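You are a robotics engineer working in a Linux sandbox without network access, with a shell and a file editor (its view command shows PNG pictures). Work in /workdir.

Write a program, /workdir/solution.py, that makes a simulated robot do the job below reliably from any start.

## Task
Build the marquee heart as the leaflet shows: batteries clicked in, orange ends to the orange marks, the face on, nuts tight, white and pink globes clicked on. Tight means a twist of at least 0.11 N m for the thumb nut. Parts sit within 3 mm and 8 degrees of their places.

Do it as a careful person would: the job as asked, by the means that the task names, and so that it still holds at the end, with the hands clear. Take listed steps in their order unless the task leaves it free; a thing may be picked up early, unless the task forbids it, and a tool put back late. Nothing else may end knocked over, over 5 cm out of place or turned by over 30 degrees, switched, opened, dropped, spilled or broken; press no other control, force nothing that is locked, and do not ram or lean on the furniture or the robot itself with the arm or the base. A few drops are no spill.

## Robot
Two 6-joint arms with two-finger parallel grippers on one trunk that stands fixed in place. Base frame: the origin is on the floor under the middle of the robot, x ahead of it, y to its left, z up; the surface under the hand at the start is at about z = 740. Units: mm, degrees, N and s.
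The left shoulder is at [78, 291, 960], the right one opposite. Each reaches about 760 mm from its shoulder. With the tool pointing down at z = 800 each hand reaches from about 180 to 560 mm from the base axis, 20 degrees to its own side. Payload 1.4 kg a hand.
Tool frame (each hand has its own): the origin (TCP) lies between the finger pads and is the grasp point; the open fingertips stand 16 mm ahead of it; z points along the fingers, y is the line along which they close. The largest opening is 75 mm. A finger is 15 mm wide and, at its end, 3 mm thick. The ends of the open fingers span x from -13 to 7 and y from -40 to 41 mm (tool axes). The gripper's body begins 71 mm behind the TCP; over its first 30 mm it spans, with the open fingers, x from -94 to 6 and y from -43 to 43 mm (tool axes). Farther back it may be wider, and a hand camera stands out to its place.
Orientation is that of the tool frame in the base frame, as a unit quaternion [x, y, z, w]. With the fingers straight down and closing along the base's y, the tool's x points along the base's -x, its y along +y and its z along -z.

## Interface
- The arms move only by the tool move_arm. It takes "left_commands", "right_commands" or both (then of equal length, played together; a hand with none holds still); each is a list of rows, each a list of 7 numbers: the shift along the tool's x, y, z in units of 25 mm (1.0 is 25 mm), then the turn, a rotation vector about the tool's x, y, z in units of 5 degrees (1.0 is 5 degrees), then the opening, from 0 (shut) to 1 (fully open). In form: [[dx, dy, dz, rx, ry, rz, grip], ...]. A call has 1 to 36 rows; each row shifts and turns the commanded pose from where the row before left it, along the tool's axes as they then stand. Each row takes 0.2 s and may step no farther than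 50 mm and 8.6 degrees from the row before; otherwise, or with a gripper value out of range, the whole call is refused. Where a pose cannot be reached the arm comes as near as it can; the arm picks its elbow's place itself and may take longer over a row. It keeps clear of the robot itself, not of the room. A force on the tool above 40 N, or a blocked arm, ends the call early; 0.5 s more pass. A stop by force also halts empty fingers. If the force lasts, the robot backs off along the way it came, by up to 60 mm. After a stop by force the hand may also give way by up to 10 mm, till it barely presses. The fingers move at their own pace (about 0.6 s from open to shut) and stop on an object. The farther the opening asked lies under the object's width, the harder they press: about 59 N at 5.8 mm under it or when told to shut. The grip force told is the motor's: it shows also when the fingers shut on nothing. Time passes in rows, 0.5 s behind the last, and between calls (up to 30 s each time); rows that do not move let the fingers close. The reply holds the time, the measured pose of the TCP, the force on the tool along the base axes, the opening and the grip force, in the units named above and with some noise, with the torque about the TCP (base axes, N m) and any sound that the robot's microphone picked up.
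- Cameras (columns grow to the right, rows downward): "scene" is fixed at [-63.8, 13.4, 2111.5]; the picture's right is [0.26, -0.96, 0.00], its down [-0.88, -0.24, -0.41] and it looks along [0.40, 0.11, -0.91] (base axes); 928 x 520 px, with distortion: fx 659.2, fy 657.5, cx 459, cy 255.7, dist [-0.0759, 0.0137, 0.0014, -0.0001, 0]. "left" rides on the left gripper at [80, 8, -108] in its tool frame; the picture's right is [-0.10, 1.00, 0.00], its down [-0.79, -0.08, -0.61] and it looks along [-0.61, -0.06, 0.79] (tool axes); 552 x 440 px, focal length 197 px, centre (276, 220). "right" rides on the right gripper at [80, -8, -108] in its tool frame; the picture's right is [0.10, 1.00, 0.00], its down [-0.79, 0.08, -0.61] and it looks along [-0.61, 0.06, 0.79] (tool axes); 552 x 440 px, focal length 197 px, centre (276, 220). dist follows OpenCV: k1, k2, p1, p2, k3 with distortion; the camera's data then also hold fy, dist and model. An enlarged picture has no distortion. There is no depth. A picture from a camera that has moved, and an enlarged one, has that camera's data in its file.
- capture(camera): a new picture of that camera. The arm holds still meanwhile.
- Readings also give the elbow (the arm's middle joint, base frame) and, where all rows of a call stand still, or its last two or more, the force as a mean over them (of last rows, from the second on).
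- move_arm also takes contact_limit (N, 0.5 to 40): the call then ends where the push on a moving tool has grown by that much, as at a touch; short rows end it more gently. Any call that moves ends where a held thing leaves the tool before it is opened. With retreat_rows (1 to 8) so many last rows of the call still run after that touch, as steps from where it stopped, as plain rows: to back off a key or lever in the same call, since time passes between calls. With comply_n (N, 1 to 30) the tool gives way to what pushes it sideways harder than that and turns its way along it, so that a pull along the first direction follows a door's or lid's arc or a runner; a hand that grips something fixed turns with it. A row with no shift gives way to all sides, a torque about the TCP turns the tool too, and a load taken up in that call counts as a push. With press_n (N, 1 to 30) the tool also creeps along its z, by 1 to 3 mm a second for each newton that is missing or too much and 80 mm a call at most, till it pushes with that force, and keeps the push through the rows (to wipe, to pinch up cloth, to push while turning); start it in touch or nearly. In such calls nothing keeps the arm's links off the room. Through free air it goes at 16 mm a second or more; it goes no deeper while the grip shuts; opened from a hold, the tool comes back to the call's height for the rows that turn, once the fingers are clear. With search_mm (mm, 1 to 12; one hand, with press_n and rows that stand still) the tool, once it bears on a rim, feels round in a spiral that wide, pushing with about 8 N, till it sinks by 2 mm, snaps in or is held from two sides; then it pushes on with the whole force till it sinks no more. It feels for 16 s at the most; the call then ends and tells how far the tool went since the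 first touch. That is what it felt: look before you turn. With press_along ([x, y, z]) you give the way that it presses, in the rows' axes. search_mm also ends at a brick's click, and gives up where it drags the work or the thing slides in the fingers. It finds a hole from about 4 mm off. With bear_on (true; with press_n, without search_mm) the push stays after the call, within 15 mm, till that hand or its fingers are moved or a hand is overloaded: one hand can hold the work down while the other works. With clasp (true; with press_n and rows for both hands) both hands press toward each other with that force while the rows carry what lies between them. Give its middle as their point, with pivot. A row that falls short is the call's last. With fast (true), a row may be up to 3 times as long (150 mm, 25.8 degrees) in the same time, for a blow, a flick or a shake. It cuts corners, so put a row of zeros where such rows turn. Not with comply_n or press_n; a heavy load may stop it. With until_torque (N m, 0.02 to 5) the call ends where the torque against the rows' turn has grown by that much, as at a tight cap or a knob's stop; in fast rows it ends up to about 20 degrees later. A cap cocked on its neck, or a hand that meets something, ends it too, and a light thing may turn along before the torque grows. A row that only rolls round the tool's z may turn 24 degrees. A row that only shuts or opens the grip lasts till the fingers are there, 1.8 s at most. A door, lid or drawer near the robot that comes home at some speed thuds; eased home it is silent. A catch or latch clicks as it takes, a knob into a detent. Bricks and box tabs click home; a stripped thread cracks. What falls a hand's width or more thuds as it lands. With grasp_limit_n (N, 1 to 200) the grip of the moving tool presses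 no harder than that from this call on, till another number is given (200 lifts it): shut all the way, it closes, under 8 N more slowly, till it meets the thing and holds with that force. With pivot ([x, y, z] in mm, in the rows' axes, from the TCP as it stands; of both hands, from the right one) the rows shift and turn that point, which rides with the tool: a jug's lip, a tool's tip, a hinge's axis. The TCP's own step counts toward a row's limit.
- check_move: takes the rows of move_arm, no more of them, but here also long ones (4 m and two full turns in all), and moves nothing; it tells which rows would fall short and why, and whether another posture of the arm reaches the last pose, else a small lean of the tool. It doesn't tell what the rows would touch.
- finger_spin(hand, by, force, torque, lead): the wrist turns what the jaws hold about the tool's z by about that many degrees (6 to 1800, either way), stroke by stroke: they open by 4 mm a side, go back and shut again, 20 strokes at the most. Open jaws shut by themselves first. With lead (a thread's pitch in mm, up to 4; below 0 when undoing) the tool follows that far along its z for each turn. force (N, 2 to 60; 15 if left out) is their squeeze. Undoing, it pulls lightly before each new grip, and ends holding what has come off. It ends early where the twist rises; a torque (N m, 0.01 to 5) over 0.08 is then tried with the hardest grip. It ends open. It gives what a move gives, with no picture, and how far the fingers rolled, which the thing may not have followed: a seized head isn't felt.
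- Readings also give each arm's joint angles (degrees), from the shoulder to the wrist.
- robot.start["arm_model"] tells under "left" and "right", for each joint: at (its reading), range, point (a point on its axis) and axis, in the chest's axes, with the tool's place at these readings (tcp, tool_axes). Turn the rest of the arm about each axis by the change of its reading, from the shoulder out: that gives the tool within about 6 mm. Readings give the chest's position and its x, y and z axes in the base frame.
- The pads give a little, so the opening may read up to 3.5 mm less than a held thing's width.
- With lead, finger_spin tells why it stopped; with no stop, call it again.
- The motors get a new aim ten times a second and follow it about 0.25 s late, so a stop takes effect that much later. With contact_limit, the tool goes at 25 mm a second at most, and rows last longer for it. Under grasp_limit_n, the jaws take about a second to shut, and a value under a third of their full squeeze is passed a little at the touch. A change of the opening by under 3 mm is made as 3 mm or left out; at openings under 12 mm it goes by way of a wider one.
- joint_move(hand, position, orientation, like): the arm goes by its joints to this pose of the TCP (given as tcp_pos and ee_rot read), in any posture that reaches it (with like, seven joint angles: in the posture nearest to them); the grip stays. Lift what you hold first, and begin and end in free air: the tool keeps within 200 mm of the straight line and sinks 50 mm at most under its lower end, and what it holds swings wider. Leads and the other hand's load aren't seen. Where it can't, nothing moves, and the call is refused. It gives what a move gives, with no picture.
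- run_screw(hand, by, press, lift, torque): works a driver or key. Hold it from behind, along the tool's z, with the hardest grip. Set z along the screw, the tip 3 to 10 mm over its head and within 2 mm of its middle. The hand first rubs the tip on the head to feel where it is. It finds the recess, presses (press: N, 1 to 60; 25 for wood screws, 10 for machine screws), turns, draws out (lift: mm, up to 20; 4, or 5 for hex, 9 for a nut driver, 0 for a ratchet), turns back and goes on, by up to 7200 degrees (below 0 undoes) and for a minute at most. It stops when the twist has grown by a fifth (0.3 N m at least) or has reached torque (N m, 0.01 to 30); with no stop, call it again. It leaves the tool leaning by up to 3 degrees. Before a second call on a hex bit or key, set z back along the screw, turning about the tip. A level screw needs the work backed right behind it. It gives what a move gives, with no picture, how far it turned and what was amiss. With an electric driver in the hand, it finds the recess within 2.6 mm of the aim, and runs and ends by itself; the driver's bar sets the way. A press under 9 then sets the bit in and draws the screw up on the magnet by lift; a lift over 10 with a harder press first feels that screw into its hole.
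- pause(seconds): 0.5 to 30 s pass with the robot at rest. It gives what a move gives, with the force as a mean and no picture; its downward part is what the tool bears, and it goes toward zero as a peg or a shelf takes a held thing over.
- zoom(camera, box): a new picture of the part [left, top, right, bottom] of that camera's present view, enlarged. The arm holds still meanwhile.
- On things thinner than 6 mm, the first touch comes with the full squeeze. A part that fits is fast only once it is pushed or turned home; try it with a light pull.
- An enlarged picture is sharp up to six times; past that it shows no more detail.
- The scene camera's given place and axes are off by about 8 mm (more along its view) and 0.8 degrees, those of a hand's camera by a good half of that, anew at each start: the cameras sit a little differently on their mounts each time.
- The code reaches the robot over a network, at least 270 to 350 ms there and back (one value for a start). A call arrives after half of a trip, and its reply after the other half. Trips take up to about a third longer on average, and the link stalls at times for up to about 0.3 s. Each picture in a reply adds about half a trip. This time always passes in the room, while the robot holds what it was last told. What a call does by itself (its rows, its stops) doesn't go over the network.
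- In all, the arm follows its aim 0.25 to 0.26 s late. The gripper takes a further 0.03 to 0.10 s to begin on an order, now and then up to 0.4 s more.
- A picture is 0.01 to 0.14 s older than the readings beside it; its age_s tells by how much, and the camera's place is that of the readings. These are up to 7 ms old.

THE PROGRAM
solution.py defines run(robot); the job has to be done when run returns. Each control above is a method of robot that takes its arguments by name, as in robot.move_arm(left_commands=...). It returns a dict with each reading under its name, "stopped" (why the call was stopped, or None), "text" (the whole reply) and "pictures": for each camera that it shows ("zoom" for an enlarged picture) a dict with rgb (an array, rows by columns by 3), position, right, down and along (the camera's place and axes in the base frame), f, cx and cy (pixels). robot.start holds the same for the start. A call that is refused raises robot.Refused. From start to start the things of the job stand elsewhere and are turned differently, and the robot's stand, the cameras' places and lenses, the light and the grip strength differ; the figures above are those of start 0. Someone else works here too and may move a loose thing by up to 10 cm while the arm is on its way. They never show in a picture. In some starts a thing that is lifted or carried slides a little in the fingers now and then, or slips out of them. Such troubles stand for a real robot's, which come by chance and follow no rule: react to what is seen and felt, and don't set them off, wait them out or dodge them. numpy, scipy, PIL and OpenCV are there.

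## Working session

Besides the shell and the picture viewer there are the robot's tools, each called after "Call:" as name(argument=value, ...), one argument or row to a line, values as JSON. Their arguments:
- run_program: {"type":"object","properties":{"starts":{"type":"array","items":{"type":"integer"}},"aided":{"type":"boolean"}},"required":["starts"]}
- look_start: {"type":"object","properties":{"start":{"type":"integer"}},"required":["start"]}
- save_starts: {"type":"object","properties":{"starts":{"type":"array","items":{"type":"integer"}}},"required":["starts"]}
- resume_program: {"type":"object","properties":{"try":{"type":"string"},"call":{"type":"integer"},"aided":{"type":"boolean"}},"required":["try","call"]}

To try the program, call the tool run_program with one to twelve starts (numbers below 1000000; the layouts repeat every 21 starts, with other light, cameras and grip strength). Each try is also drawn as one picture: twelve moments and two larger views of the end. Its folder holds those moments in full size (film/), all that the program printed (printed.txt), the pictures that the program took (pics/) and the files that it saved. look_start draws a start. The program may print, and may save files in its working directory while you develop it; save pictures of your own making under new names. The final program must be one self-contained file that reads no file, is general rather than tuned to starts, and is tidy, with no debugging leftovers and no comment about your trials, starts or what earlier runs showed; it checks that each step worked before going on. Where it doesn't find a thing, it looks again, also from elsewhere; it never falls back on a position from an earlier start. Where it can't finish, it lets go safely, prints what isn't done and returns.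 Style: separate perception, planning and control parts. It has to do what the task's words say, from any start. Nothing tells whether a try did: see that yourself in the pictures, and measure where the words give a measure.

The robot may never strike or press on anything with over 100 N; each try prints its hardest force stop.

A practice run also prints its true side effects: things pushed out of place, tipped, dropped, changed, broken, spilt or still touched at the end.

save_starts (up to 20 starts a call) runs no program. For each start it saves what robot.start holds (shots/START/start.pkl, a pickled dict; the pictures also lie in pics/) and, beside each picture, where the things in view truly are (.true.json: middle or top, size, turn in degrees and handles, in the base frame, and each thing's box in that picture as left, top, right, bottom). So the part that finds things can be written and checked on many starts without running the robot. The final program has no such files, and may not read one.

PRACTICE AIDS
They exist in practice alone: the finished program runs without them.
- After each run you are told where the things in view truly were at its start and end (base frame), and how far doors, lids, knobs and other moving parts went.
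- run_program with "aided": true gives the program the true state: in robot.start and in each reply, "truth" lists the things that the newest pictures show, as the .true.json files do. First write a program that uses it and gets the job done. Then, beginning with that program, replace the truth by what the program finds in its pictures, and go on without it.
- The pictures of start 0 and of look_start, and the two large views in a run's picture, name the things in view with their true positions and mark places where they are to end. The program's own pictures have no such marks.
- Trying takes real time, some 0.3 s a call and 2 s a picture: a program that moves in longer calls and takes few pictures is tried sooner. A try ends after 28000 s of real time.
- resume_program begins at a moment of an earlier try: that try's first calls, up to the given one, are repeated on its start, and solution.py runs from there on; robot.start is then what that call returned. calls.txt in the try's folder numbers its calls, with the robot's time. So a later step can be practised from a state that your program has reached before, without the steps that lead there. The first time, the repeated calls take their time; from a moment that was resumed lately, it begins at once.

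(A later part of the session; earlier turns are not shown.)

```bash
cd /workdir && ls && wc -l src/*.py && awk 'length>120' src/*.py && cat tools/build.sh
```

```text
dev
pics
runs
shots
solution.py
src
start0
tools
   345 src/10_geometry.py
   702 src/20_perception.py
   440 src/30_planning.py
   143 src/40_control.py
   600 src/50_job.py
  2230 total
#!/bin/bash
# build.sh [dev files...]  -> solution.py (src only when no argument is given)
cd /workdir
python - "$@" <<'P'
import sys,glob
parts=[open(f).read().strip('\n') for f in sorted(glob.glob('src/*.py'))+sys.argv[1:]]
open('solution.py','w').write('\n\n\n'.join(parts)+'\n')
compile(open('solution.py').read(),'solution.py','exec')
P
```

```bash
cd /workdir && cat src/10_geometry.py src/30_planning.py
```

```text
"""Builds the marquee heart: batteries, face, thumb nuts, white globes, pink globes.

Parts of this file: geometry and models, perception, planning, control, the job.
Lengths are in mm, angles in radians, and poses are 4 x 4 matrices in the base frame.
"""
from contextlib import suppress
from dataclasses import dataclass, field, replace
from functools import cache
from itertools import product

import cv2
import numpy as np
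from scipy import ndimage
from scipy.optimize import least_squares
from scipy.spatial.transform import Rotation

cv2.setNumThreads(1)

# ======================================================================================
# Geometry and models
# ======================================================================================

DEG = np.pi / 180
X, Y, Z = np.eye(3)
ORIGIN = np.zeros(3)
TABLE = 740.0
GRID_ORIGIN, GRID_SHAPE = np.array([60, -680]), (840, 1480)  # maps of the table: 1 mm cells, x by y
GRID = np.int16(np.stack(np.indices(GRID_SHAPE), -1) + GRID_ORIGIN)
WALL = 255  # on a map, this height stands for any height


def length(v):
    return np.linalg.norm(v, axis=-1)


def unit(v):
    v = np.asarray(v, float)
    return v / np.maximum(length(v), 1e-9)[..., None]


def turn(vector):
    """Rotation matrices of rotation vectors."""
    vector = np.asarray(vector, float)
    return Rotation.from_rotvec(vector.reshape(-1, 3)).as_matrix().reshape(*vector.shape[:-1], 3, 3)


def about(axis, angle):
    return turn(np.asarray(angle, float)[..., None] * axis)


def turn_vector(rotation):
    return Rotation.from_matrix(rotation.reshape(-1, 3, 3)).as_rotvec().reshape(rotation.shape[:-1])


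def angle_between(a, b):
    return np.arctan2(length(np.cross(a, b)), np.sum(a * b, -1))


def swing(a, b):
    """The shortest rotation that takes direction a to direction b."""
    return about(unit(np.cross(a, b)), angle_between(a, b))


def frame(rotation=np.eye(3), position=(0, 0, 0)):
    position = np.asarray(position, float)
    pose = np.zeros(np.broadcast_shapes(rotation.shape[:-2], position.shape[:-1]) + (4, 4))
    pose[..., :3, :3], pose[..., :3, 3], pose[..., 3, 3] = rotation, position, 1
    return pose


def frame_along(axis, position):
    """A pose whose z is the given axis and whose y is level."""
    axis = unit(axis)
    side = unit(np.cross(Z, axis + 1e-6 * X))
    return frame(np.stack([np.cross(side, axis), side, axis], -1), position)


def rot(pose):
    return pose[..., :3, :3]


def pos(pose):
    return pose[..., :3, 3]


def axis_of(pose):
    return pose[..., :3, 2]


def yaw_of(pose):
    return np.arctan2(pose[..., 1, 0], pose[..., 0, 0])


def inverse(pose):
    back = np.swapaxes(rot(pose), -1, -2)
    return frame(back, -(back @ pos(pose)[..., None])[..., 0])


def shifted(pose, offset):
    return frame(rot(pose), pos(pose) + offset)


def nudged(pose, twist):
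    """The pose shifted by twist[:3] and turned about its own origin by twist[3:]."""
    return frame(turn(twist[..., 3:]) @ rot(pose), pos(pose) + twist[..., :3])


def twist_between(start, end):
    return np.concatenate([pos(end) - pos(start),
                           turn_vector(rot(end) @ np.swapaxes(rot(start), -1, -2))], -1)


def alike(a, b, distance, degrees):
    """Whether two poses have nearly the same place and axis."""
    return length(pos(a) - pos(b)) < distance and angle_between(axis_of(a), axis_of(b)) < degrees * DEG


def carry(pose, points):
    """Points given in a pose's own frame (or in each of many poses), in the outer frame."""
    points = np.asarray(points, float)
    if points.ndim == 1:
        return rot(pose) @ points + pos(pose)
    return points @ np.swapaxes(rot(pose), -1, -2) + pos(pose)[..., None, :]


def at_height(xy, z):
    xy = np.asarray(xy, float)[..., :2]
    return np.concatenate([xy, np.broadcast_to(z, xy.shape[:-1])[..., None]], -1)


def on_map(layer, points):
    cells = np.round(np.asarray(points)[..., :2] - GRID_ORIGIN).astype(int)
    return layer.ravel()[np.ravel_multi_index((cells[..., 0], cells[..., 1]), GRID_SHAPE, mode="clip")]


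def body_height(x, y):
    """How high over the table the room is that the robot keeps free round its trunk, its shoulders and their beam."""
    upper = x < np.interp(abs(y), (190, 260, 360, 400), (160, 125, 125, 0))
    return np.select([upper, (x < 161) & (abs(y) < 434)], [235, 116])


def circle(count):
    angles = np.arange(count) * 2 * np.pi / count
    return np.c_[np.cos(angles), np.sin(angles)]


def lathe(*rings, centre=(0, 0), count=28):
    """Corner points of a convex solid of revolution with these (radius, z) rings."""
    return np.concatenate([at_height(circle(count) * r + centre, z) for r, z in rings])


def block(xs, ys, zs):
    return np.array(list(product(xs, ys, zs)), float)


def prism(corners, low, high):
    return np.r_[at_height(corners, low), at_height(corners, high)]


def mirrored(half):
    """Completes the right half of a heart figure, listed from the tip to the notch."""
    return np.array(half + [(-x, y) for x, y in half[::-1] if x > 0])


def along_polygon(corners, spacing):
    """Points along an anticlockwise polygon, with its outward normals."""
    points, normals = [], []
    for a, b in zip(corners, np.roll(corners, -1, 0)):
        count = max(1, round(length(b - a) / spacing))
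        points += [a + (b - a) * (i + 0.5) / count for i in range(count)]
        normals += [unit([b[1] - a[1], a[0] - b[0]])] * count
    return np.array(points), np.array(normals)


# The kit. Box and face have their origin in the middle of the underside and the tip toward -y.
LOBE = (52.06, 39.11) + 65.94 * circle(24)[np.arange(-3, 10)]
OUTLINE = mirrored([(0.0, -109.2), (6.85, -106.46), *LOBE, (0.0, 78.75)])
POSTS = mirrored([(0.0, -74.35), (30.45, -41.54), (60.92, -8.72), (88.37, 26.21), (78.54, 67.23),
                  (36.98, 74.42), (0.0, 51.88)])
STUDS = np.array([(0.0, -33.0), (52.05, 33.05), (-52.05, 33.05)])
HOLDERS = np.array([(0.0, -8.0), (0.0, 27.8)])
BOX_WALL, BOX_FLOOR, BOX_HEIGHT = 3.8, 5.0, 26.8
FACE_WALL, FACE_PLATE, FACE_HEIGHT = 3.8, 4.0, 18.0
DECK = BOX_HEIGHT + FACE_PLATE
POST_RADIUS, POST_SHOULDER, POST_TIP_RADIUS, POST_TOP = 4.6, 36.8, 2.5, 39.3
LED_RADIUS, LED_TOP = 2.6, 39.8
STUD_RADIUS, STUD_TOP, THREAD_LENGTH, THREAD_PITCH = 3.0, 37.8, 5.0, 1.0
POST_HOLE, STUD_HOLE = 5.43, 3.56
HOLDER_FLOOR, HOLDER_TOP, HOLDER_GAP, HOLDER_END = 7.8, 18.8, 12.5, 29.0

# Loose parts have their z along their axis: a globe's from the neck to the ball (origin in the
# middle of the ball), a nut's from the hub to the head (origin in the middle of the head), a
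# battery's toward its orange end.
PARTS = {"battery": 2, "nut": 3, "white globe": 6, "pink globe": 6}
BALL, NECK_RADIUS, NECK_END = 12.58, 8.05, 19.45
NUT_RADIUS, NUT_HALF, NUT_BORE, HUB_RADIUS, HUB_END, COUNTERSINK = 10.48, 4.9, 3.2, 7.2, 9.9, 1.5
CELL_RADIUS, CELL_HALF, CELL_BAND = 6.93, 24.4, 9.0
BOARD_HEIGHT, PEG_HEIGHT = 8.0, 6.0

# The hand, in the tool frame.
FULL_OPENING = 75.0
TOOL_DOWN = np.diag([-1.0, 1.0, -1.0])


def finger_section(z):
    """A finger's least x and its thickness at this z."""
    return -4.5 - 0.85 * (16 - z), np.interp(z, (-54, -10, 16), (23, 7, 3))


def hand_solids(opening):
    """Corner points of the convex pieces of the hand that its own camera can see."""
    solids = [block((-94, 8), (-47, 47), (-63, -95)), block((-74, -14), (-30, 30), (-90, -150))]
    for side, span in product((-1, 1), ((16, -10), (-10, -54, -70))):
        corners = []
        for z in span:
            back, thick = finger_section(z)
            corners += product((back, 6), (side * opening / 2, side * (opening / 2 + thick)), [z])
        solids.append(np.array(corners))
    return solids


class ArmModel:
    """Kinematics of one arm, with the errors of its readings and of its camera's mount.

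    Joints: base, shoulder, elbow, wrist pitch, wrist yaw, roll.
    """

    LOW = np.array([-120, -88, 2, -88, -88, -118]) * DEG
    HIGH = np.array([120, 118, 175, 88, 88, 118]) * DEG
    BACKLASH = np.array([0.13, 0.01, 0.01, 0.02, 0.06, 0.01]) * DEG
    SAG = np.array([0, 0.06, 0.02, 0.47, 0.65, 0]) * DEG  # per N m of gravity
    STIFFNESS = np.array([75, 75, 75, 19, 11, 9.0])  # N m per radian
    LINKS = np.array([(20, 0, 0), (0, 0, 264), (-60, 0, 245), (0, 0, 74), (0, 0, 0), (44, 0, 166.3)])
    AXES = np.array([Z, Y, Y, Y, -X, Z])
    MASSES = ((1, 1.4, (0, 0, 132)), (2, 1.0, (-30, 0, 122)), (3, 0.47, (0, 0, 37)),
              (4, 1.1, (0, 0, 59)))  # link, kg, centre
    # Expected size of the errors: joint zeros, sag, the camera's shift and turn, the base's.
    SPREAD = np.r_[np.array([0.5, 1, 1, 3, 1.5, 3, 0.03, 0.06, 0.12, 0.3]) * DEG,
                   [7.0] * 3, [0.4 * DEG] * 3, 14, 6, 4, np.array([0.3, 1, 0.1]) * DEG]

    def __init__(self, hand, start):
        self.hand = hand
        self.sign = 1 if hand == "left" else -1
        points = np.array(start["arm_model"][hand]["point"])
        self.nominal_base = frame(position=np.round(start["chest position"]) + at_height(points[0], points[1][2]))
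        picture = start["pictures"][hand]
        self.home = np.array([25 * self.sign, -15, 108, 76, 0, 0]) * DEG  # out of the other arm's way
        self.errors = np.zeros(len(self.SPREAD))
        self.nominal_mount = inverse(self.read_pose(start)) @ camera_pose(picture)

    @property
    def base(self):
        return nudged(self.nominal_base, self.errors[16:22])

    @property
    def mount(self):
        return nudged(self.nominal_mount, self.errors[10:16])

    def chain(self, q, base):
        """Place and rotation of each link, and the pose of the tool."""
        place, rotation = np.broadcast_to(pos(base), q.shape[:-1] + (3,)), rot(base)
        turns = turn(q[..., None] * self.AXES)
        places, rotations = [], []
        for i, link in enumerate(self.LINKS):
            rotation = rotation @ turns[..., i, :, :]
            places.append(place)
            rotations.append(rotation)
            place = place + rotation @ link
        return np.stack(places, -2), np.stack(rotations, -3), frame(rotation, place)

    def forward(self, q):
        return self.chain(q, self.base)[2]

    def jacobian(self, q, point):
        places, rotations, _ = self.chain(q, self.nominal_base)
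        axes = (rotations @ self.AXES[..., None])[..., 0]
        return np.swapaxes(np.concatenate([np.cross(axes, point[..., None, :] - places), axes], -1), -1, -2)

    def overreach(self, q, point, wrench):
        """How far beyond their places the joints are commanded to put a force and a torque on a point."""
        torques = (wrench * np.repeat([1e-3, 1], 3))[..., None, :] @ self.jacobian(q, point)
        return torques[..., 0, :] * (1 / self.STIFFNESS + self.SAG)

    def solve(self, pose):
        """Joint angles for tool poses; toward those that are out of reach, the arm is all but stretched."""
        pose = inverse(self.base) @ pose
        wrist = carry(pose, -self.LINKS[5])
        heading = np.arctan2(wrist[..., 1], wrist[..., 0])
        local = about(Z, -heading) @ rot(pose)
        yaw = np.arcsin(np.clip(local[..., 1, 2], -1, 1))
        pitch = np.arctan2(local[..., 0, 2], local[..., 2, 2]) % (2 * np.pi)
        roll = np.arctan2(local[..., 1, 0], local[..., 1, 1])
        out = length(wrist[..., :2]) - self.LINKS[0, 0] - self.LINKS[3, 2] * np.sin(pitch)
        up = wrist[..., 2] - self.LINKS[3, 2] * np.cos(pitch)
        upper, fore = length(self.LINKS[1:3])
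        bend = np.arccos(np.clip((out ** 2 + up ** 2 - upper ** 2 - fore ** 2) / (2 * upper * fore), -1, 0.98))
        shoulder = np.arctan2(out, up) - np.arctan2(fore * np.sin(bend), upper + fore * np.cos(bend))
        elbow = bend - np.arctan2(self.LINKS[2, 0], self.LINKS[2, 2])
        return np.stack([heading, shoulder, elbow, pitch - shoulder - elbow, yaw, roll], -1)

    def leeway(self, pose):
        """Degrees left to the nearest joint limit or to the stretched arm; below 0 if out of reach."""
        q, zeros = self.solve(pose), self.errors[:6]
        room = np.minimum(q - self.LOW - zeros.clip(min=0), self.HIGH + zeros.clip(max=0) - q) / DEG
        room[..., 2] = np.minimum(room[..., 2], (q[..., 2] / DEG - 27) / 3)
        return room.min(-1)

    def deviation(self, q, slack):
        """True minus read joint angles. slack (-1 to 1) is the side of the backlash taken up."""
        places, rotations, _ = self.chain(q, self.base)
        axes = (rotations @ self.AXES[..., None])[..., 0]
        torque = np.zeros(q.shape)
        for link, mass, centre in self.MASSES:
            lever = (places[..., link, :] + rotations[..., link, :, :] @ centre)[..., None, :] - places
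            moment = lever[..., 0] * axes[..., 1] - lever[..., 1] * axes[..., 0]
            torque += 9.81e-3 * mass * moment * (np.arange(6) <= link)
        sag = self.SAG + np.r_[0, self.errors[6:10], 0]
        return self.errors[:6] + sag * torque - self.BACKLASH * slack

    def true_pose(self, q, slack):
        return self.forward(q + self.deviation(q, slack))

    def read_pose(self, reply):
        rotation = Rotation.from_quat(reply[self.hand + "_ee_rot"]).as_matrix()
        return frame(rotation, reply[self.hand + "_tcp_pos"])

    def read_joints(self, reply):
        """Joint angles from all the rounded readings together."""
        told = np.array(reply[self.hand + "_joint angles"])
        q = np.array([-self.sign * told[0], told[1], told[3], told[4],
                      self.sign * (told[5] - 90), -self.sign * told[6]]) * DEG
        places, _, tool = self.chain(q, self.nominal_base)
        elbow = self.jacobian(q, places[2])[:3] * (np.arange(6) < 2)
        slopes = np.r_[self.jacobian(q, pos(tool)), elbow, np.eye(6)]
        misses = np.r_[twist_between(tool, self.read_pose(reply)),
                       reply[self.hand + "_elbow"] - places[2], np.zeros(6)]
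        noise = np.repeat([0.1, 0.04 * DEG, 0.1, 0.04 * DEG, 0.04 * DEG], 3)
        return q + np.linalg.lstsq(slopes / noise[:, None], misses / noise, rcond=None)[0]


def camera_pose(picture):
    axes = np.array([picture["right"], picture["down"], picture["along"]], float).T
    return frame(Rotation.from_matrix(axes).as_matrix(), picture["position"])


# ======================================================================================
# Planning
# ======================================================================================

STROKE_STEP, STROKE_GAP = 8, 34  # when a nut is turned: degrees from pose to pose, the opening on the way back


class Failed(Exception):
    """A step can't be done the way it was tried."""


@cache
def hand_points(opening):
    """Points all over the hand, closest together at the fingertips."""
    camera = carry(frame(about(Y, -37.6 * DEG), (80, 0, -108)), block((-12, 12), (-22, 22), (2, -24)))
    solids = hand_solids(opening) + [camera, block((-98, -70), (-47, 47), (-58, -119)),
                                     block((-84, -4), (-40, 40), (-150, -200))]
    points = []
< truncated lines 364-501 >
...s_of(frame(leaning(lean)))[:, 0] + 0.15, 0))

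    def by_fingertips(lean, depth):
        """Holds in which the fingers' lowest corner is at a depth under the thing's origin."""
        angle = np.minimum(np.abs(lean), 45) * DEG
        rise = 5 * np.cos(angle) + 5.5 * np.sin(angle) - depth
        return frame(leaning(lean), (0, 0, 11)) @ frame(position=-np.outer(rise, Z))

    lean, toward_hub = np.array(list(product(np.arange(-180, 180, 7.5), (0, 4.5)))).T
    holds = frame(leaning(lean), (0, 0, 10.5)) @ frame(position=toward_hub[:, None] * Z)
    nut = Grip(2 * NUT_RADIUS, (25,), holds, toward_hub / 2, np.full(len(holds), 31), last_costs=toward_hub)

    lean = np.arange(-30, 31, 7.5)
    between_clips = by_fingertips(lean, 3.5) @ frame(position=np.outer(2.2 - 0.085 * lean, X))
    holds = np.concatenate([between_clips @ frame(about(Y, way * np.pi / 2)) for way in (-1, 1)])
    battery = Grip(2 * CELL_RADIUS, (5, 45), holds, np.zeros(len(holds)), np.full(len(holds), 23), cant=21 * DEG,
                   last_costs=np.tile(np.maximum(-lean, 0) / 6, 2))

    points, normals = along_polygon(inset(OUTLINE, FACE_WALL / 2), 14)
    arms = points - (0, 14)
    twisting = np.abs(arms[:, 0] * normals[:, 1] - arms[:, 1] * normals[:, 0])
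    costs = twisting / 40 + (points[:, 1] > -10) + length(arms) / 100
    usable = (twisting < 42) & (np.abs(points[:, 0]) > 22)
    walls = frame(about(Z, np.arctan2(-normals[:, 0], normals[:, 1])), at_height(points, FACE_HEIGHT))[usable]
    pinches = by_fingertips(np.arange(-30, 31, 10), 11)
    holds = np.concatenate([pinch @ frame(about(Z, half)) @ inverse(walls) for pinch in pinches for half in (0, np.pi)])
    face = Grip(FACE_WALL, (200,), holds, np.resize(costs[usable], len(holds)), np.full(len(holds), 15), 1, 25 * DEG)
    return {"white globe": globe, "pink globe": globe, "nut": nut, "battery": battery, "face": face}


GRIPS = make_grips()


def way_out(tools):
    """The direction nearest to upward in which the open fingers slide off a thing."""
    across = tools[..., :3, 1]
    return unit(Z - across * across[..., 2:])


def ways_to_hold(grip, pose):
    """The tool poses that hold a thing at this pose from above, and the number of the hold of each."""
    spun = pose @ frame(about(Z, np.arange(grip.spins) * 2 * np.pi / grip.spins))
    up = spun[:, 2, :3] @ np.swapaxes(rot(grip.holds), 1, 2)
    hold, spin = np.nonzero((np.abs(up[..., 1]) < np.sin(grip.cant)) & (up[..., 2] < -0.5) & (up[..., 0] < 0.75))
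    return spun[spin] @ inverse(grip.holds[hold]), hold


def strain(model, tools, care=1):
    """A cost for tool poses that grows with their tilt and, by the care needed, toward the limits of the arm."""
    leeway = np.minimum(model.leeway(tools), model.leeway(shifted(tools, 50 * Z)) + 1)
    return np.where(leeway > 1.5, 4 * care / np.maximum(leeway, 1), np.inf) + 1.5 * (1 + tools[:, 2, 2])


def crowding(relief, tools, gaps):
    """A cost for tool poses that grows as the hand, opened by these gaps, comes near to anything."""
    costs = np.zeros(len(tools))
    for gap in set(gaps):
        points, these = hand_points(gap), gaps == gap
        tips = relief.clearance(tools[these], points[points[:, 2] > -12])
        rest = relief.clearance(tools[these], points[points[:, 2] <= -12])
        costs[these] = np.where((tips > 0) & (rest > 2), 1.5 / tips.clip(1) ** 2 + 3 / rest.clip(1), np.inf)
    return costs


def repetition(tools, misses):
    """A cost for tool poses that are turned much like one which has failed."""
    return sum(3 * (length(twist_between(tools, miss)[:, 3:]) < 25 * DEG) for miss in misses)


class Station:
    """A pose of a thing with, for each arm and hold, the best tool pose for having it there."""

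    def __init__(self, models, grip, pose, surcharge=0.0, gap=FULL_OPENING, care=1, misses=()):
        self.grip, self.pose, self.checked = grip, pose, False
        self.gaps = np.minimum(grip.gaps, gap)
        self.tools, self.holds = ways_to_hold(grip, pose)
        self.prices = np.array([strain(model, self.tools, care) for model in models]) + repetition(self.tools, misses)
        self.prices += (surcharge + np.zeros((len(models), len(grip.holds))))[:, self.holds]
        self.tabulate()

    def tabulate(self):
        self.costs = np.full((len(self.prices), len(self.grip.holds)), np.inf)
        for costs, prices in zip(self.costs, self.prices):
            np.minimum.at(costs, self.holds, prices)

    def check(self, relief):
        """Adds what the things around it cost."""
        live = np.isfinite(self.prices).any(0)
        self.prices[:, live] += crowding(relief, self.tools[live], self.gaps[self.holds[live]])
        self.checked = True
        self.tabulate()

    def tool(self, arm, hold):
        return self.tools[np.argmin(np.where(self.holds == hold, self.prices[arm], np.inf))]


@dataclass
class Transfer:
    """One arm takes a thing up and puts it down."""
    arm: int
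    pick: np.ndarray  # tool poses
    place: np.ndarray
    gap: float
    target: np.ndarray  # the thing's pose at the end
    last: bool  # whether that is the goal


def plan_transfer(relief, sources, rests, goal, last_legs):
    """The first transfer of the cheapest chain from a source, by way of any rests, to the goal, if there is one.

    last_legs tells from which poses a thing may be taken straight to the goal.
    """
    stations = sources + rests + [goal]
    direct = np.array([0 if last_legs(station.pose) else np.inf for station in stations])
    while True:
        costs = np.array([(station.costs + (1 + goal.grip.costs) / 2).ravel() for station in stations], np.float32)
        legs = np.array([(row + costs).min(1) for row in costs])
        legs[:, :len(sources)] = np.inf
        legs[:, -1] += direct
        remaining = np.r_[np.full(len(stations) - 1, np.inf), 0]
        for _ in range(5):
            remaining[:-1] = (legs + remaining)[:-1].min(1)
        chain = [np.argmin(remaining[:len(sources)])]
        if np.isinf(remaining[chain[0]]):
            return None
        while stations[chain[-1]] is not goal:
            chain.append(np.argmin(legs[chain[-1]] + remaining))
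        unchecked = [stations[i] for i in chain if not stations[i].checked]
        if not unchecked:
            arm, hold = np.unravel_index(np.argmin(costs[chain[0]] + costs[chain[1]]), goal.costs.shape)
            source, target = stations[chain[0]], stations[chain[1]]
            return Transfer(arm, source.tool(arm, hold), target.tool(arm, hold), source.gaps[hold], target.pose,
                            target is goal)
        for station in unchecked:
            station.check(relief)


def overhang(holds, margin):
    """For each hold of a globe, how much sooner than the ball its neck meets a finger that is wider by a margin."""
    neck = lathe(*product([NECK_RADIUS], np.linspace(-NECK_END, -10, 10)))
    x, y, z = np.moveaxis(carry(holds, neck), -1, 0)
    met = (z < 16 + margin) & (x < 6 + margin) & (x > finger_section(z)[0] - margin)
    return np.maximum(np.abs(y) * met - BALL, 0).max(-1)


def any_grips(models, relief, thing):
    """Tool poses of all kinds for taking a part, with the opening for each, and their costs for each arm."""
    grip, turns = GRIPS[thing.kind], tool_turns(range(0, 58, 2), 72, 45)
    endways = np.abs(turns[:, :, 1] @ thing.axis)
    steady = {"battery": endways < 0.2, "nut": (endways < 0.2) | (endways > 0.97)}.get(thing.kind, True)
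    turns = turns[(np.abs(turns[:, 2, 1]) < 0.4) & steady]
    tools = np.concatenate([anchored(turns, point, thing.centre) for point in product((-3, 1), [0], (8.5, 11.5, 14))])
    tools = tools[np.max([model.leeway(tools) for model in models], 0) > 1.5]
    tools = tools[relief.clearance(tools, hand_points(grip.gaps.min())[::20]) > 0]
    tools = np.random.default_rng(0).permutation(tools)[:5000]
    holds, gaps = inverse(tools) @ thing.pose, np.full(len(tools), grip.gaps.min())
    costs = np.interp(holds[:, 2, 3], (8.5, 11.5, 14), (0, 0.3, 3)) + 3 * np.abs(tools[:, 2, 1])
    if "globe" in thing.kind:
        least, most = overhang(holds, -2), overhang(holds, 1.5)
        tools = tools @ frame(position=np.outer(-np.sign(holds[:, 1, 2]) * (least + most) / 4, Y))
        gaps, costs = gaps + 9 * (most > 3), costs + 0.6 * (most - least) + 0.08 * most
    costs += crowding(relief, tools, gaps) + repetition(tools, thing.misses)
    return tools, gaps, np.array([costs + strain(model, tools) for model in models])


def plan_rescue(models, relief, thing, spots):
    """A transfer, in any hold that will do, that brings a part from where it is hard to get at into the open."""
    tools, gaps, costs = any_grips(models, relief, thing)
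    if np.isfinite(costs).any():
        arm, best = np.unravel_index(np.argmin(costs), costs.shape)
        height = thing.centre[2] - np.concatenate(thing.solids)[:, 2].min()
        targets = np.concatenate([frame(about(Z, np.arange(0, 360, 20) * DEG) @ rot(thing.pose), spot + height * Z)
                                  for spot, _ in spots])
        places = targets @ inverse(thing.pose) @ tools[best]
        costs = (strain(models[arm], places) + crowding(relief, places, np.full(len(places), gaps[best]))
                 + np.repeat([60 / room for _, room in spots], 18))
        if np.isfinite(costs).any():
            return Transfer(arm, tools[best], places[np.argmin(costs)], gaps[best], targets[np.argmin(costs)], False)
    return None


def free_spots(scene, relief, count=7):
    """Points on the table and the boards with room round them, each with the radius of that room."""
    uneven = (relief.heights != scene.level) | (cv2.morphologyEx(scene.level, cv2.MORPH_GRADIENT, np.ones((3, 3))) > 0)
    room = distance_from(uneven)[::4, ::4]
    x, y = np.moveaxis(GRID[::4, ::4], -1, 0)
    usable = (room > 17) & (x > scene.front + 55) & (x < 600) & (np.abs(y) < 480)
    merit = np.minimum(room, 60) + 0.3 * np.minimum(x - scene.front, 120) - 0.15 * np.abs(x - 400) - 0.1 * np.abs(y)
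    found = []
    for lane in np.linspace(-390, 390, count):
        here = usable & (np.abs(y - lane) < 65)
        for _ in range(2 if abs(lane) < 150 else 1):
            if here.any():
                best = np.unravel_index(np.argmax(np.where(here, merit, -np.inf)), here.shape)
                found.append((np.array([x[best], y[best], TABLE + scene.level[::4, ::4][best]]), room[best]))
                here &= np.hypot(x - x[best], y - y[best]) > 70
    return found


def resting_poses(kind, spots):
    """The poses in which a thing can be put down on its way, each with a cost."""
    poses = []
    for spot, room in spots:
        cost = 4 / room
        if kind == "nut":
            poses.append((frame(position=spot + HUB_END * Z), cost))
        if "globe" in kind:
            poses.append((frame(position=spot + NECK_END * Z), cost))
        if kind != "face" and room > 38:
            height = GRIPS[kind].width / 2
            poses += [(frame_along(axis, spot + height * Z), cost + 0.3) for axis in at_height(circle(12), 0)]
    return poses


def starting_poses(thing):
    """The poses by which a thing may be taken. A nut or a globe that is stood up may fall the last of the way."""
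    if thing.kind in ("battery", "face") or thing.axis[2] > 0.7:
        return [thing.pose]
    ways = circle(8) if thing.axis[2] < -0.9 else [unit(thing.axis[:2])]
    tilt = angle_between(thing.axis, Z) - (20 if thing.kind == "nut" else 8) * DEG
    return [thing.pose] + [frame_along(at_height(way * np.sin(tilt), np.cos(tilt)), thing.centre) for way in ways]


def aligned(tool, hold, goal, point, share=1.0):
    """The tool pose nearest to this one that gives a held thing the goal's axis (or a share of the turn
    to it) and brings a point of the thing to where the goal has it."""
    correction = turn(share * turn_vector(swing(rot(tool) @ axis_of(hold), axis_of(goal))))
    return anchored(correction @ rot(tool), carry(hold, point), carry(goal, point))


def plan_stroke(models, relief, pose):
    """The arm and the clockwise run of tool poses that serve best to turn an upright nut at this pose."""
    grip, strokes = GRIPS["nut"], []
    spun = pose @ frame(about(Z, np.arange(0, -360, -STROKE_STEP) * DEG))
    for hold in grip.holds[(grip.holds[:, 2, 2] < -0.65) & (grip.costs == 0)]:
        tools = spun @ inverse(hold)
        near = crowding(relief, tools, np.full(len(tools), STROKE_GAP))
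        for arm, model in enumerate(models):
            costs = strain(model, tools, 2) + near + 3 * (1 + hold[2, 2])
            for count in range(4, 21):
                runs = (np.arange(len(tools))[:, None] + np.arange(count)) % len(tools)
                run = runs[np.argmin(costs[runs].mean(1))]
                strokes.append((costs[run].mean() + 12 / count, arm, tools[run]))
    cost, arm, tools = min(strokes, key=lambda stroke: stroke[0])
    if np.isinf(cost):
        raise Failed("no hand can turn it")
    return arm, tools


def viewpoints(model, relief, target, pixel_row, distances, margin=18):
    """Tool poses that have the target in the middle of a row of the picture, and their lines of sight."""
    sight = rot(model.mount) @ unit([0, pixel_row - 220, 197])
    turns = tool_turns((0, 10, 20, 30, 40, 50))
    poses = np.concatenate([anchored(turns, pos(model.mount) + far * sight, target) for far in distances])
    poses = poses[model.leeway(poses) > 5]
    poses = poses[relief.clearance(poses, hand_points(FULL_OPENING)) >= margin]
    return poses, rot(poses) @ sight


def survey_pose(model, relief, target):
    poses, sights = viewpoints(model, relief, target, 120, (330, 390))
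    return poses[np.argmin(sights[:, 2] - 0.3 * poses[:, 1, 1] + poses[:, 2, 3] / 2000)]


def calibration_poses(model, relief, target, count):
    """A round of viewpoints that differ as much as they can in all the joints."""
    poses, sights = viewpoints(model, relief, target + 18 * Z, 160, (230, 290, 370))
    poses = poses[(sights[:, 2] < -np.cos(48 * DEG)) & (poses[:, 2, 3] > TABLE + 95)]
    q = model.solve(poses) * (2, 2, 2, 1.5, 1.5, 0.7)
    chosen = [np.argmin(length(q - q.mean(0)))]
    while len(chosen) < count:
        chosen.append(np.argmax(length(q[:, None] - q[chosen]).min(1) - length(pos(poses) - target) / 300))
    for i in range(1, count):
        chosen[i:] = sorted(chosen[i:], key=lambda k: length(q[k] - q[chosen[i - 1]]))
    return poses[chosen]


def zoom_box(model, lens, tool, points, least=184):
    """The part of the hand camera's picture that holds these points."""
    seen = carry(inverse(tool @ model.mount), points)
    pixels = seen[:, :2] / np.maximum(seen[:, 2:], 1) * lens["f"] + (lens["cx"], lens["cy"])
    low, high = np.clip([pixels.min(0), pixels.max(0)], 0, PICTURE)
    size = PICTURE * np.clip(((high - low) / PICTURE).max(), least / PICTURE[0], 1)
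    corner = np.clip((low + high - size) / 2, 0, PICTURE - size)
    return [round(v) for v in np.r_[corner, corner + size]]
```

```bash
cd /workdir && sed -n 15,160p src/30_planning.py
```

```text
    camera = carry(frame(about(Y, -37.6 * DEG), (80, 0, -108)), block((-12, 12), (-22, 22), (2, -24)))
    solids = hand_solids(opening) + [camera, block((-98, -70), (-47, 47), (-58, -119)),
                                     block((-84, -4), (-40, 40), (-150, -200))]
    points = []
    for solid in solids:
        spacing = 2.5 if solid[:, 2].max() > 0 else 7 if solid[:, 2].max() > -20 else 16
        shares = np.linspace(0, 1, 16)[:, None, None, None]
        cloud = (solid + shares * (solid[:, None] - solid)).reshape(-1, 3)
        points += [solid, cloud[np.unique(np.round(cloud / spacing), axis=0, return_index=True)[1]]]
    return np.concatenate(points)


class Relief:
    """The height of all that stands on the table, for keeping the hand clear of it."""

    MARGINS = (1, 2, 3, 5, 8, 12, 18)

    def __init__(self, ground, solids):
        heights = np.zeros(GRID_SHAPE, np.uint8)
        for solid in sorted(solids, key=lambda corners: corners[:, 2].max()):
            cells = np.round(8 * (solid[:, :2] - GRID_ORIGIN)[:, ::-1]).astype(np.int32)
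            cv2.fillConvexPoly(heights, cv2.convexHull(cells), round(solid[:, 2].max() - TABLE), shift=3)
        self.heights = heights = np.maximum(heights, ground)
        self.layers = []
        for step in np.diff((0,) + self.MARGINS):
            disc = cv2.getStructuringElement(cv2.MORPH_ELLIPSE, (2 * step + 1,) * 2)
            heights = cv2.add(cv2.dilate(heights, disc), int(step))
            self.layers.append(heights.ravel())

    def clearance(self, poses, points):
        """For each pose, the widest of the margins that its points keep (0 if none)."""
        result = []
        for some in np.array_split(poses, len(poses) // 200 + 1):
            placed = carry(some, points)
            cells = np.round(placed[..., :2] - GRID_ORIGIN).astype(int)
            cells = np.ravel_multi_index((cells[..., 0], cells[..., 1]), GRID_SHAPE, mode="clip")
            above = np.minimum(placed[..., 2] - TABLE, WALL - 1)
            result.append(sum((above >= layer[cells]).all(-1) for layer in self.layers))
        return np.take((0,) + self.MARGINS, np.concatenate(result))

    def headroom(self, poses, points):
        """For each pose, how high its points are over whatever is under or just beside them."""
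        placed = carry(poses, points)
        return (placed[..., 2] - TABLE - on_map(self.layers[4], placed)).min(-1) + self.MARGINS[4]

    def hides(self, point, eyes):
        """For each eye, whether something stands in or close beside its line of sight to a point."""
        rays = point + unit(eyes - point)[..., None, :] * np.arange(14, 120, 3)[:, None]
        return (rays[..., 2] - TABLE < on_map(self.layers[4], rays)).any(-1)


def tool_turns(tilts, directions=12, headings=24):
    """Orientations of the tool: all headings, leant over by these degrees in all directions."""
    leans = np.concatenate([at_height(circle(directions if tilt else 1), 0) * tilt * DEG for tilt in tilts])
    spins = about(Z, np.arange(headings) * 2 * np.pi / headings) @ TOOL_DOWN
    return (turn(leans)[:, None] @ spins).reshape(-1, 3, 3)


def anchored(rotations, point, place):
    """The poses with these rotations that bring a point of the tool to this place."""
    return frame(rotations, place - rotations @ np.asarray(point, float))


def line(start, goal, step):
    """Poses from start to goal (without start), a step of so many mm apart."""
    twist = twist_between(start, goal)
    count = int(max(length(twist[:3]), 300 * length(twist[3:])) / step) + 1
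    return nudged(start, np.arange(1, count + 1)[:, None] / count * twist)


def progress(path):
    """How far along a path each of its poses is, in mm or their like in turning."""
    twists = twist_between(path[:-1], path[1:])
    return np.r_[0, np.cumsum(np.maximum(length(twists[:, :3]), 300 * length(twists[:, 3:])))]


def paced(path, limits):
    """Picks one pose for each row of a move from a dense path, within limits (mm a row) and slowly at its ends."""
    gone = progress(path)
    steps = (limits + 0.3 * np.abs(gone[:, None] - gone)).min(1)
    steps = np.minimum(steps, 7 + 0.9 * np.minimum(gone, gone[-1] - gone))
    rows = np.cumsum(np.diff(gone, prepend=0) / steps)
    marks = np.linspace(0, rows[-1], int(rows[-1]) + 2)[1:-1]
    return path[np.r_[np.searchsorted(rows, marks), -1]]


def direct_route(model, relief, points, start, goal):
    """A dense path of the tool, if there is one: up as far as needed, across in an arch, and down."""
    ends = model.solve(np.array([start, goal]))
    shares = np.linspace(0, 1, 3 + int(np.abs(ends[1] - ends[0]).sum() / (1.5 * DEG)))[:, None]
    swung = model.forward(ends[0] + shares * (ends[1] - ends[0]))
    straight = frame(rot(swung), pos(start) + shares * (pos(goal) - pos(start)))
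    bowed = shifted(straight, 90 * np.sin(np.pi * shares) * X)
    leeway_at_ends = min(model.leeway(start), model.leeway(goal))
    demands = ((12, 2, 20, slice(None)), (3, 0, 20, slice(None)), (1, 0, 140, slice(6, -4)))
    for (margin, leeway, lowest, where), across in product(demands, (straight, swung, bowed)):
        gone = progress(across)
        for height in range(lowest, 270, 8):
            raised = frame(rot(across), np.maximum(pos(across), (-np.inf, -np.inf, TABLE + height)))
            if (relief.clearance(raised, points)[where] >= margin).all():
                for rise in (45, 30, 15, 0):
                    arch = shifted(raised, np.minimum(gone, gone[-1] - gone).clip(max=rise)[:, None] * Z)
                    path = np.concatenate([[start], line(start, arch[0], 3), arch, line(arch[-1], goal, 3)])
                    if model.leeway(path).min() >= min(leeway_at_ends - 1, leeway):
                        return path
    return None


def route(model, relief, points, start, goal, fastest):
    """Poses from start to goal, one a row. The hand sags as it hurries, so it goes slowly where it flies low."""
    home = model.forward(model.home)
    for stops in ((start, goal), (start, home, goal)):
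        legs = [direct_route(model, relief, points, *ends) for ends in zip(stops, stops[1:])]
        if all(leg is not None for leg in legs):
            return np.concatenate([paced(leg, (0.6 * relief.headroom(leg, points)).clip(9, fastest)) for leg in legs])
    raise Failed("there is no free way")


@dataclass
class Grip:
    """How a kind of thing is taken."""
    width: float  # of the thing between the fingers
    forces: tuple  # with which the fingers shut, one after the other
    holds: np.ndarray  # its poses in the tool frame
    costs: np.ndarray  # of each hold
    gaps: np.ndarray  # for each hold, how far the fingers open to get round the thing
    spins: int = 72  # how many turns about its own axis are tried
    cant: float = 3 * DEG  # how far the line between the fingers may be off the level
    last_costs: np.ndarray = 0.0  # of each hold for seating the thing


def leaning(degrees):
    """Turns of a thing in the tool frame: upright under an upright tool, then leant about the tool's y."""
    return about(Y, np.asarray(degrees) * DEG) @ TOOL_DOWN


def make_grips():
    lean, skew = np.array(list(product(np.arange(-142.5, 143, 7.5), range(-75, 76, 15))) + [(0, -90), (0, 90)]).T
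    endways = np.sign(skew) * (abs(skew) > 50)
    globe = Grip(2 * BALL, (25,), frame(leaning(lean) @ about(X, skew * DEG), (-1, 0, 8.5) - np.outer(endways, 4 * Y)),
                 np.interp(abs(skew), (0, 15, 30, 45, 90), (0, 0.1, 0.5, 2, 1)), np.where(abs(skew) > 20, 46, 35),
                 last_costs=3 * np.maximum(axis_of(frame(leaning(lean)))[:, 0] + 0.15, 0))

    def by_fingertips(lean, depth):
        """Holds in which the fingers' lowest corner is at a depth under the thing's origin."""
        angle = np.minimum(np.abs(lean), 45) * DEG
```

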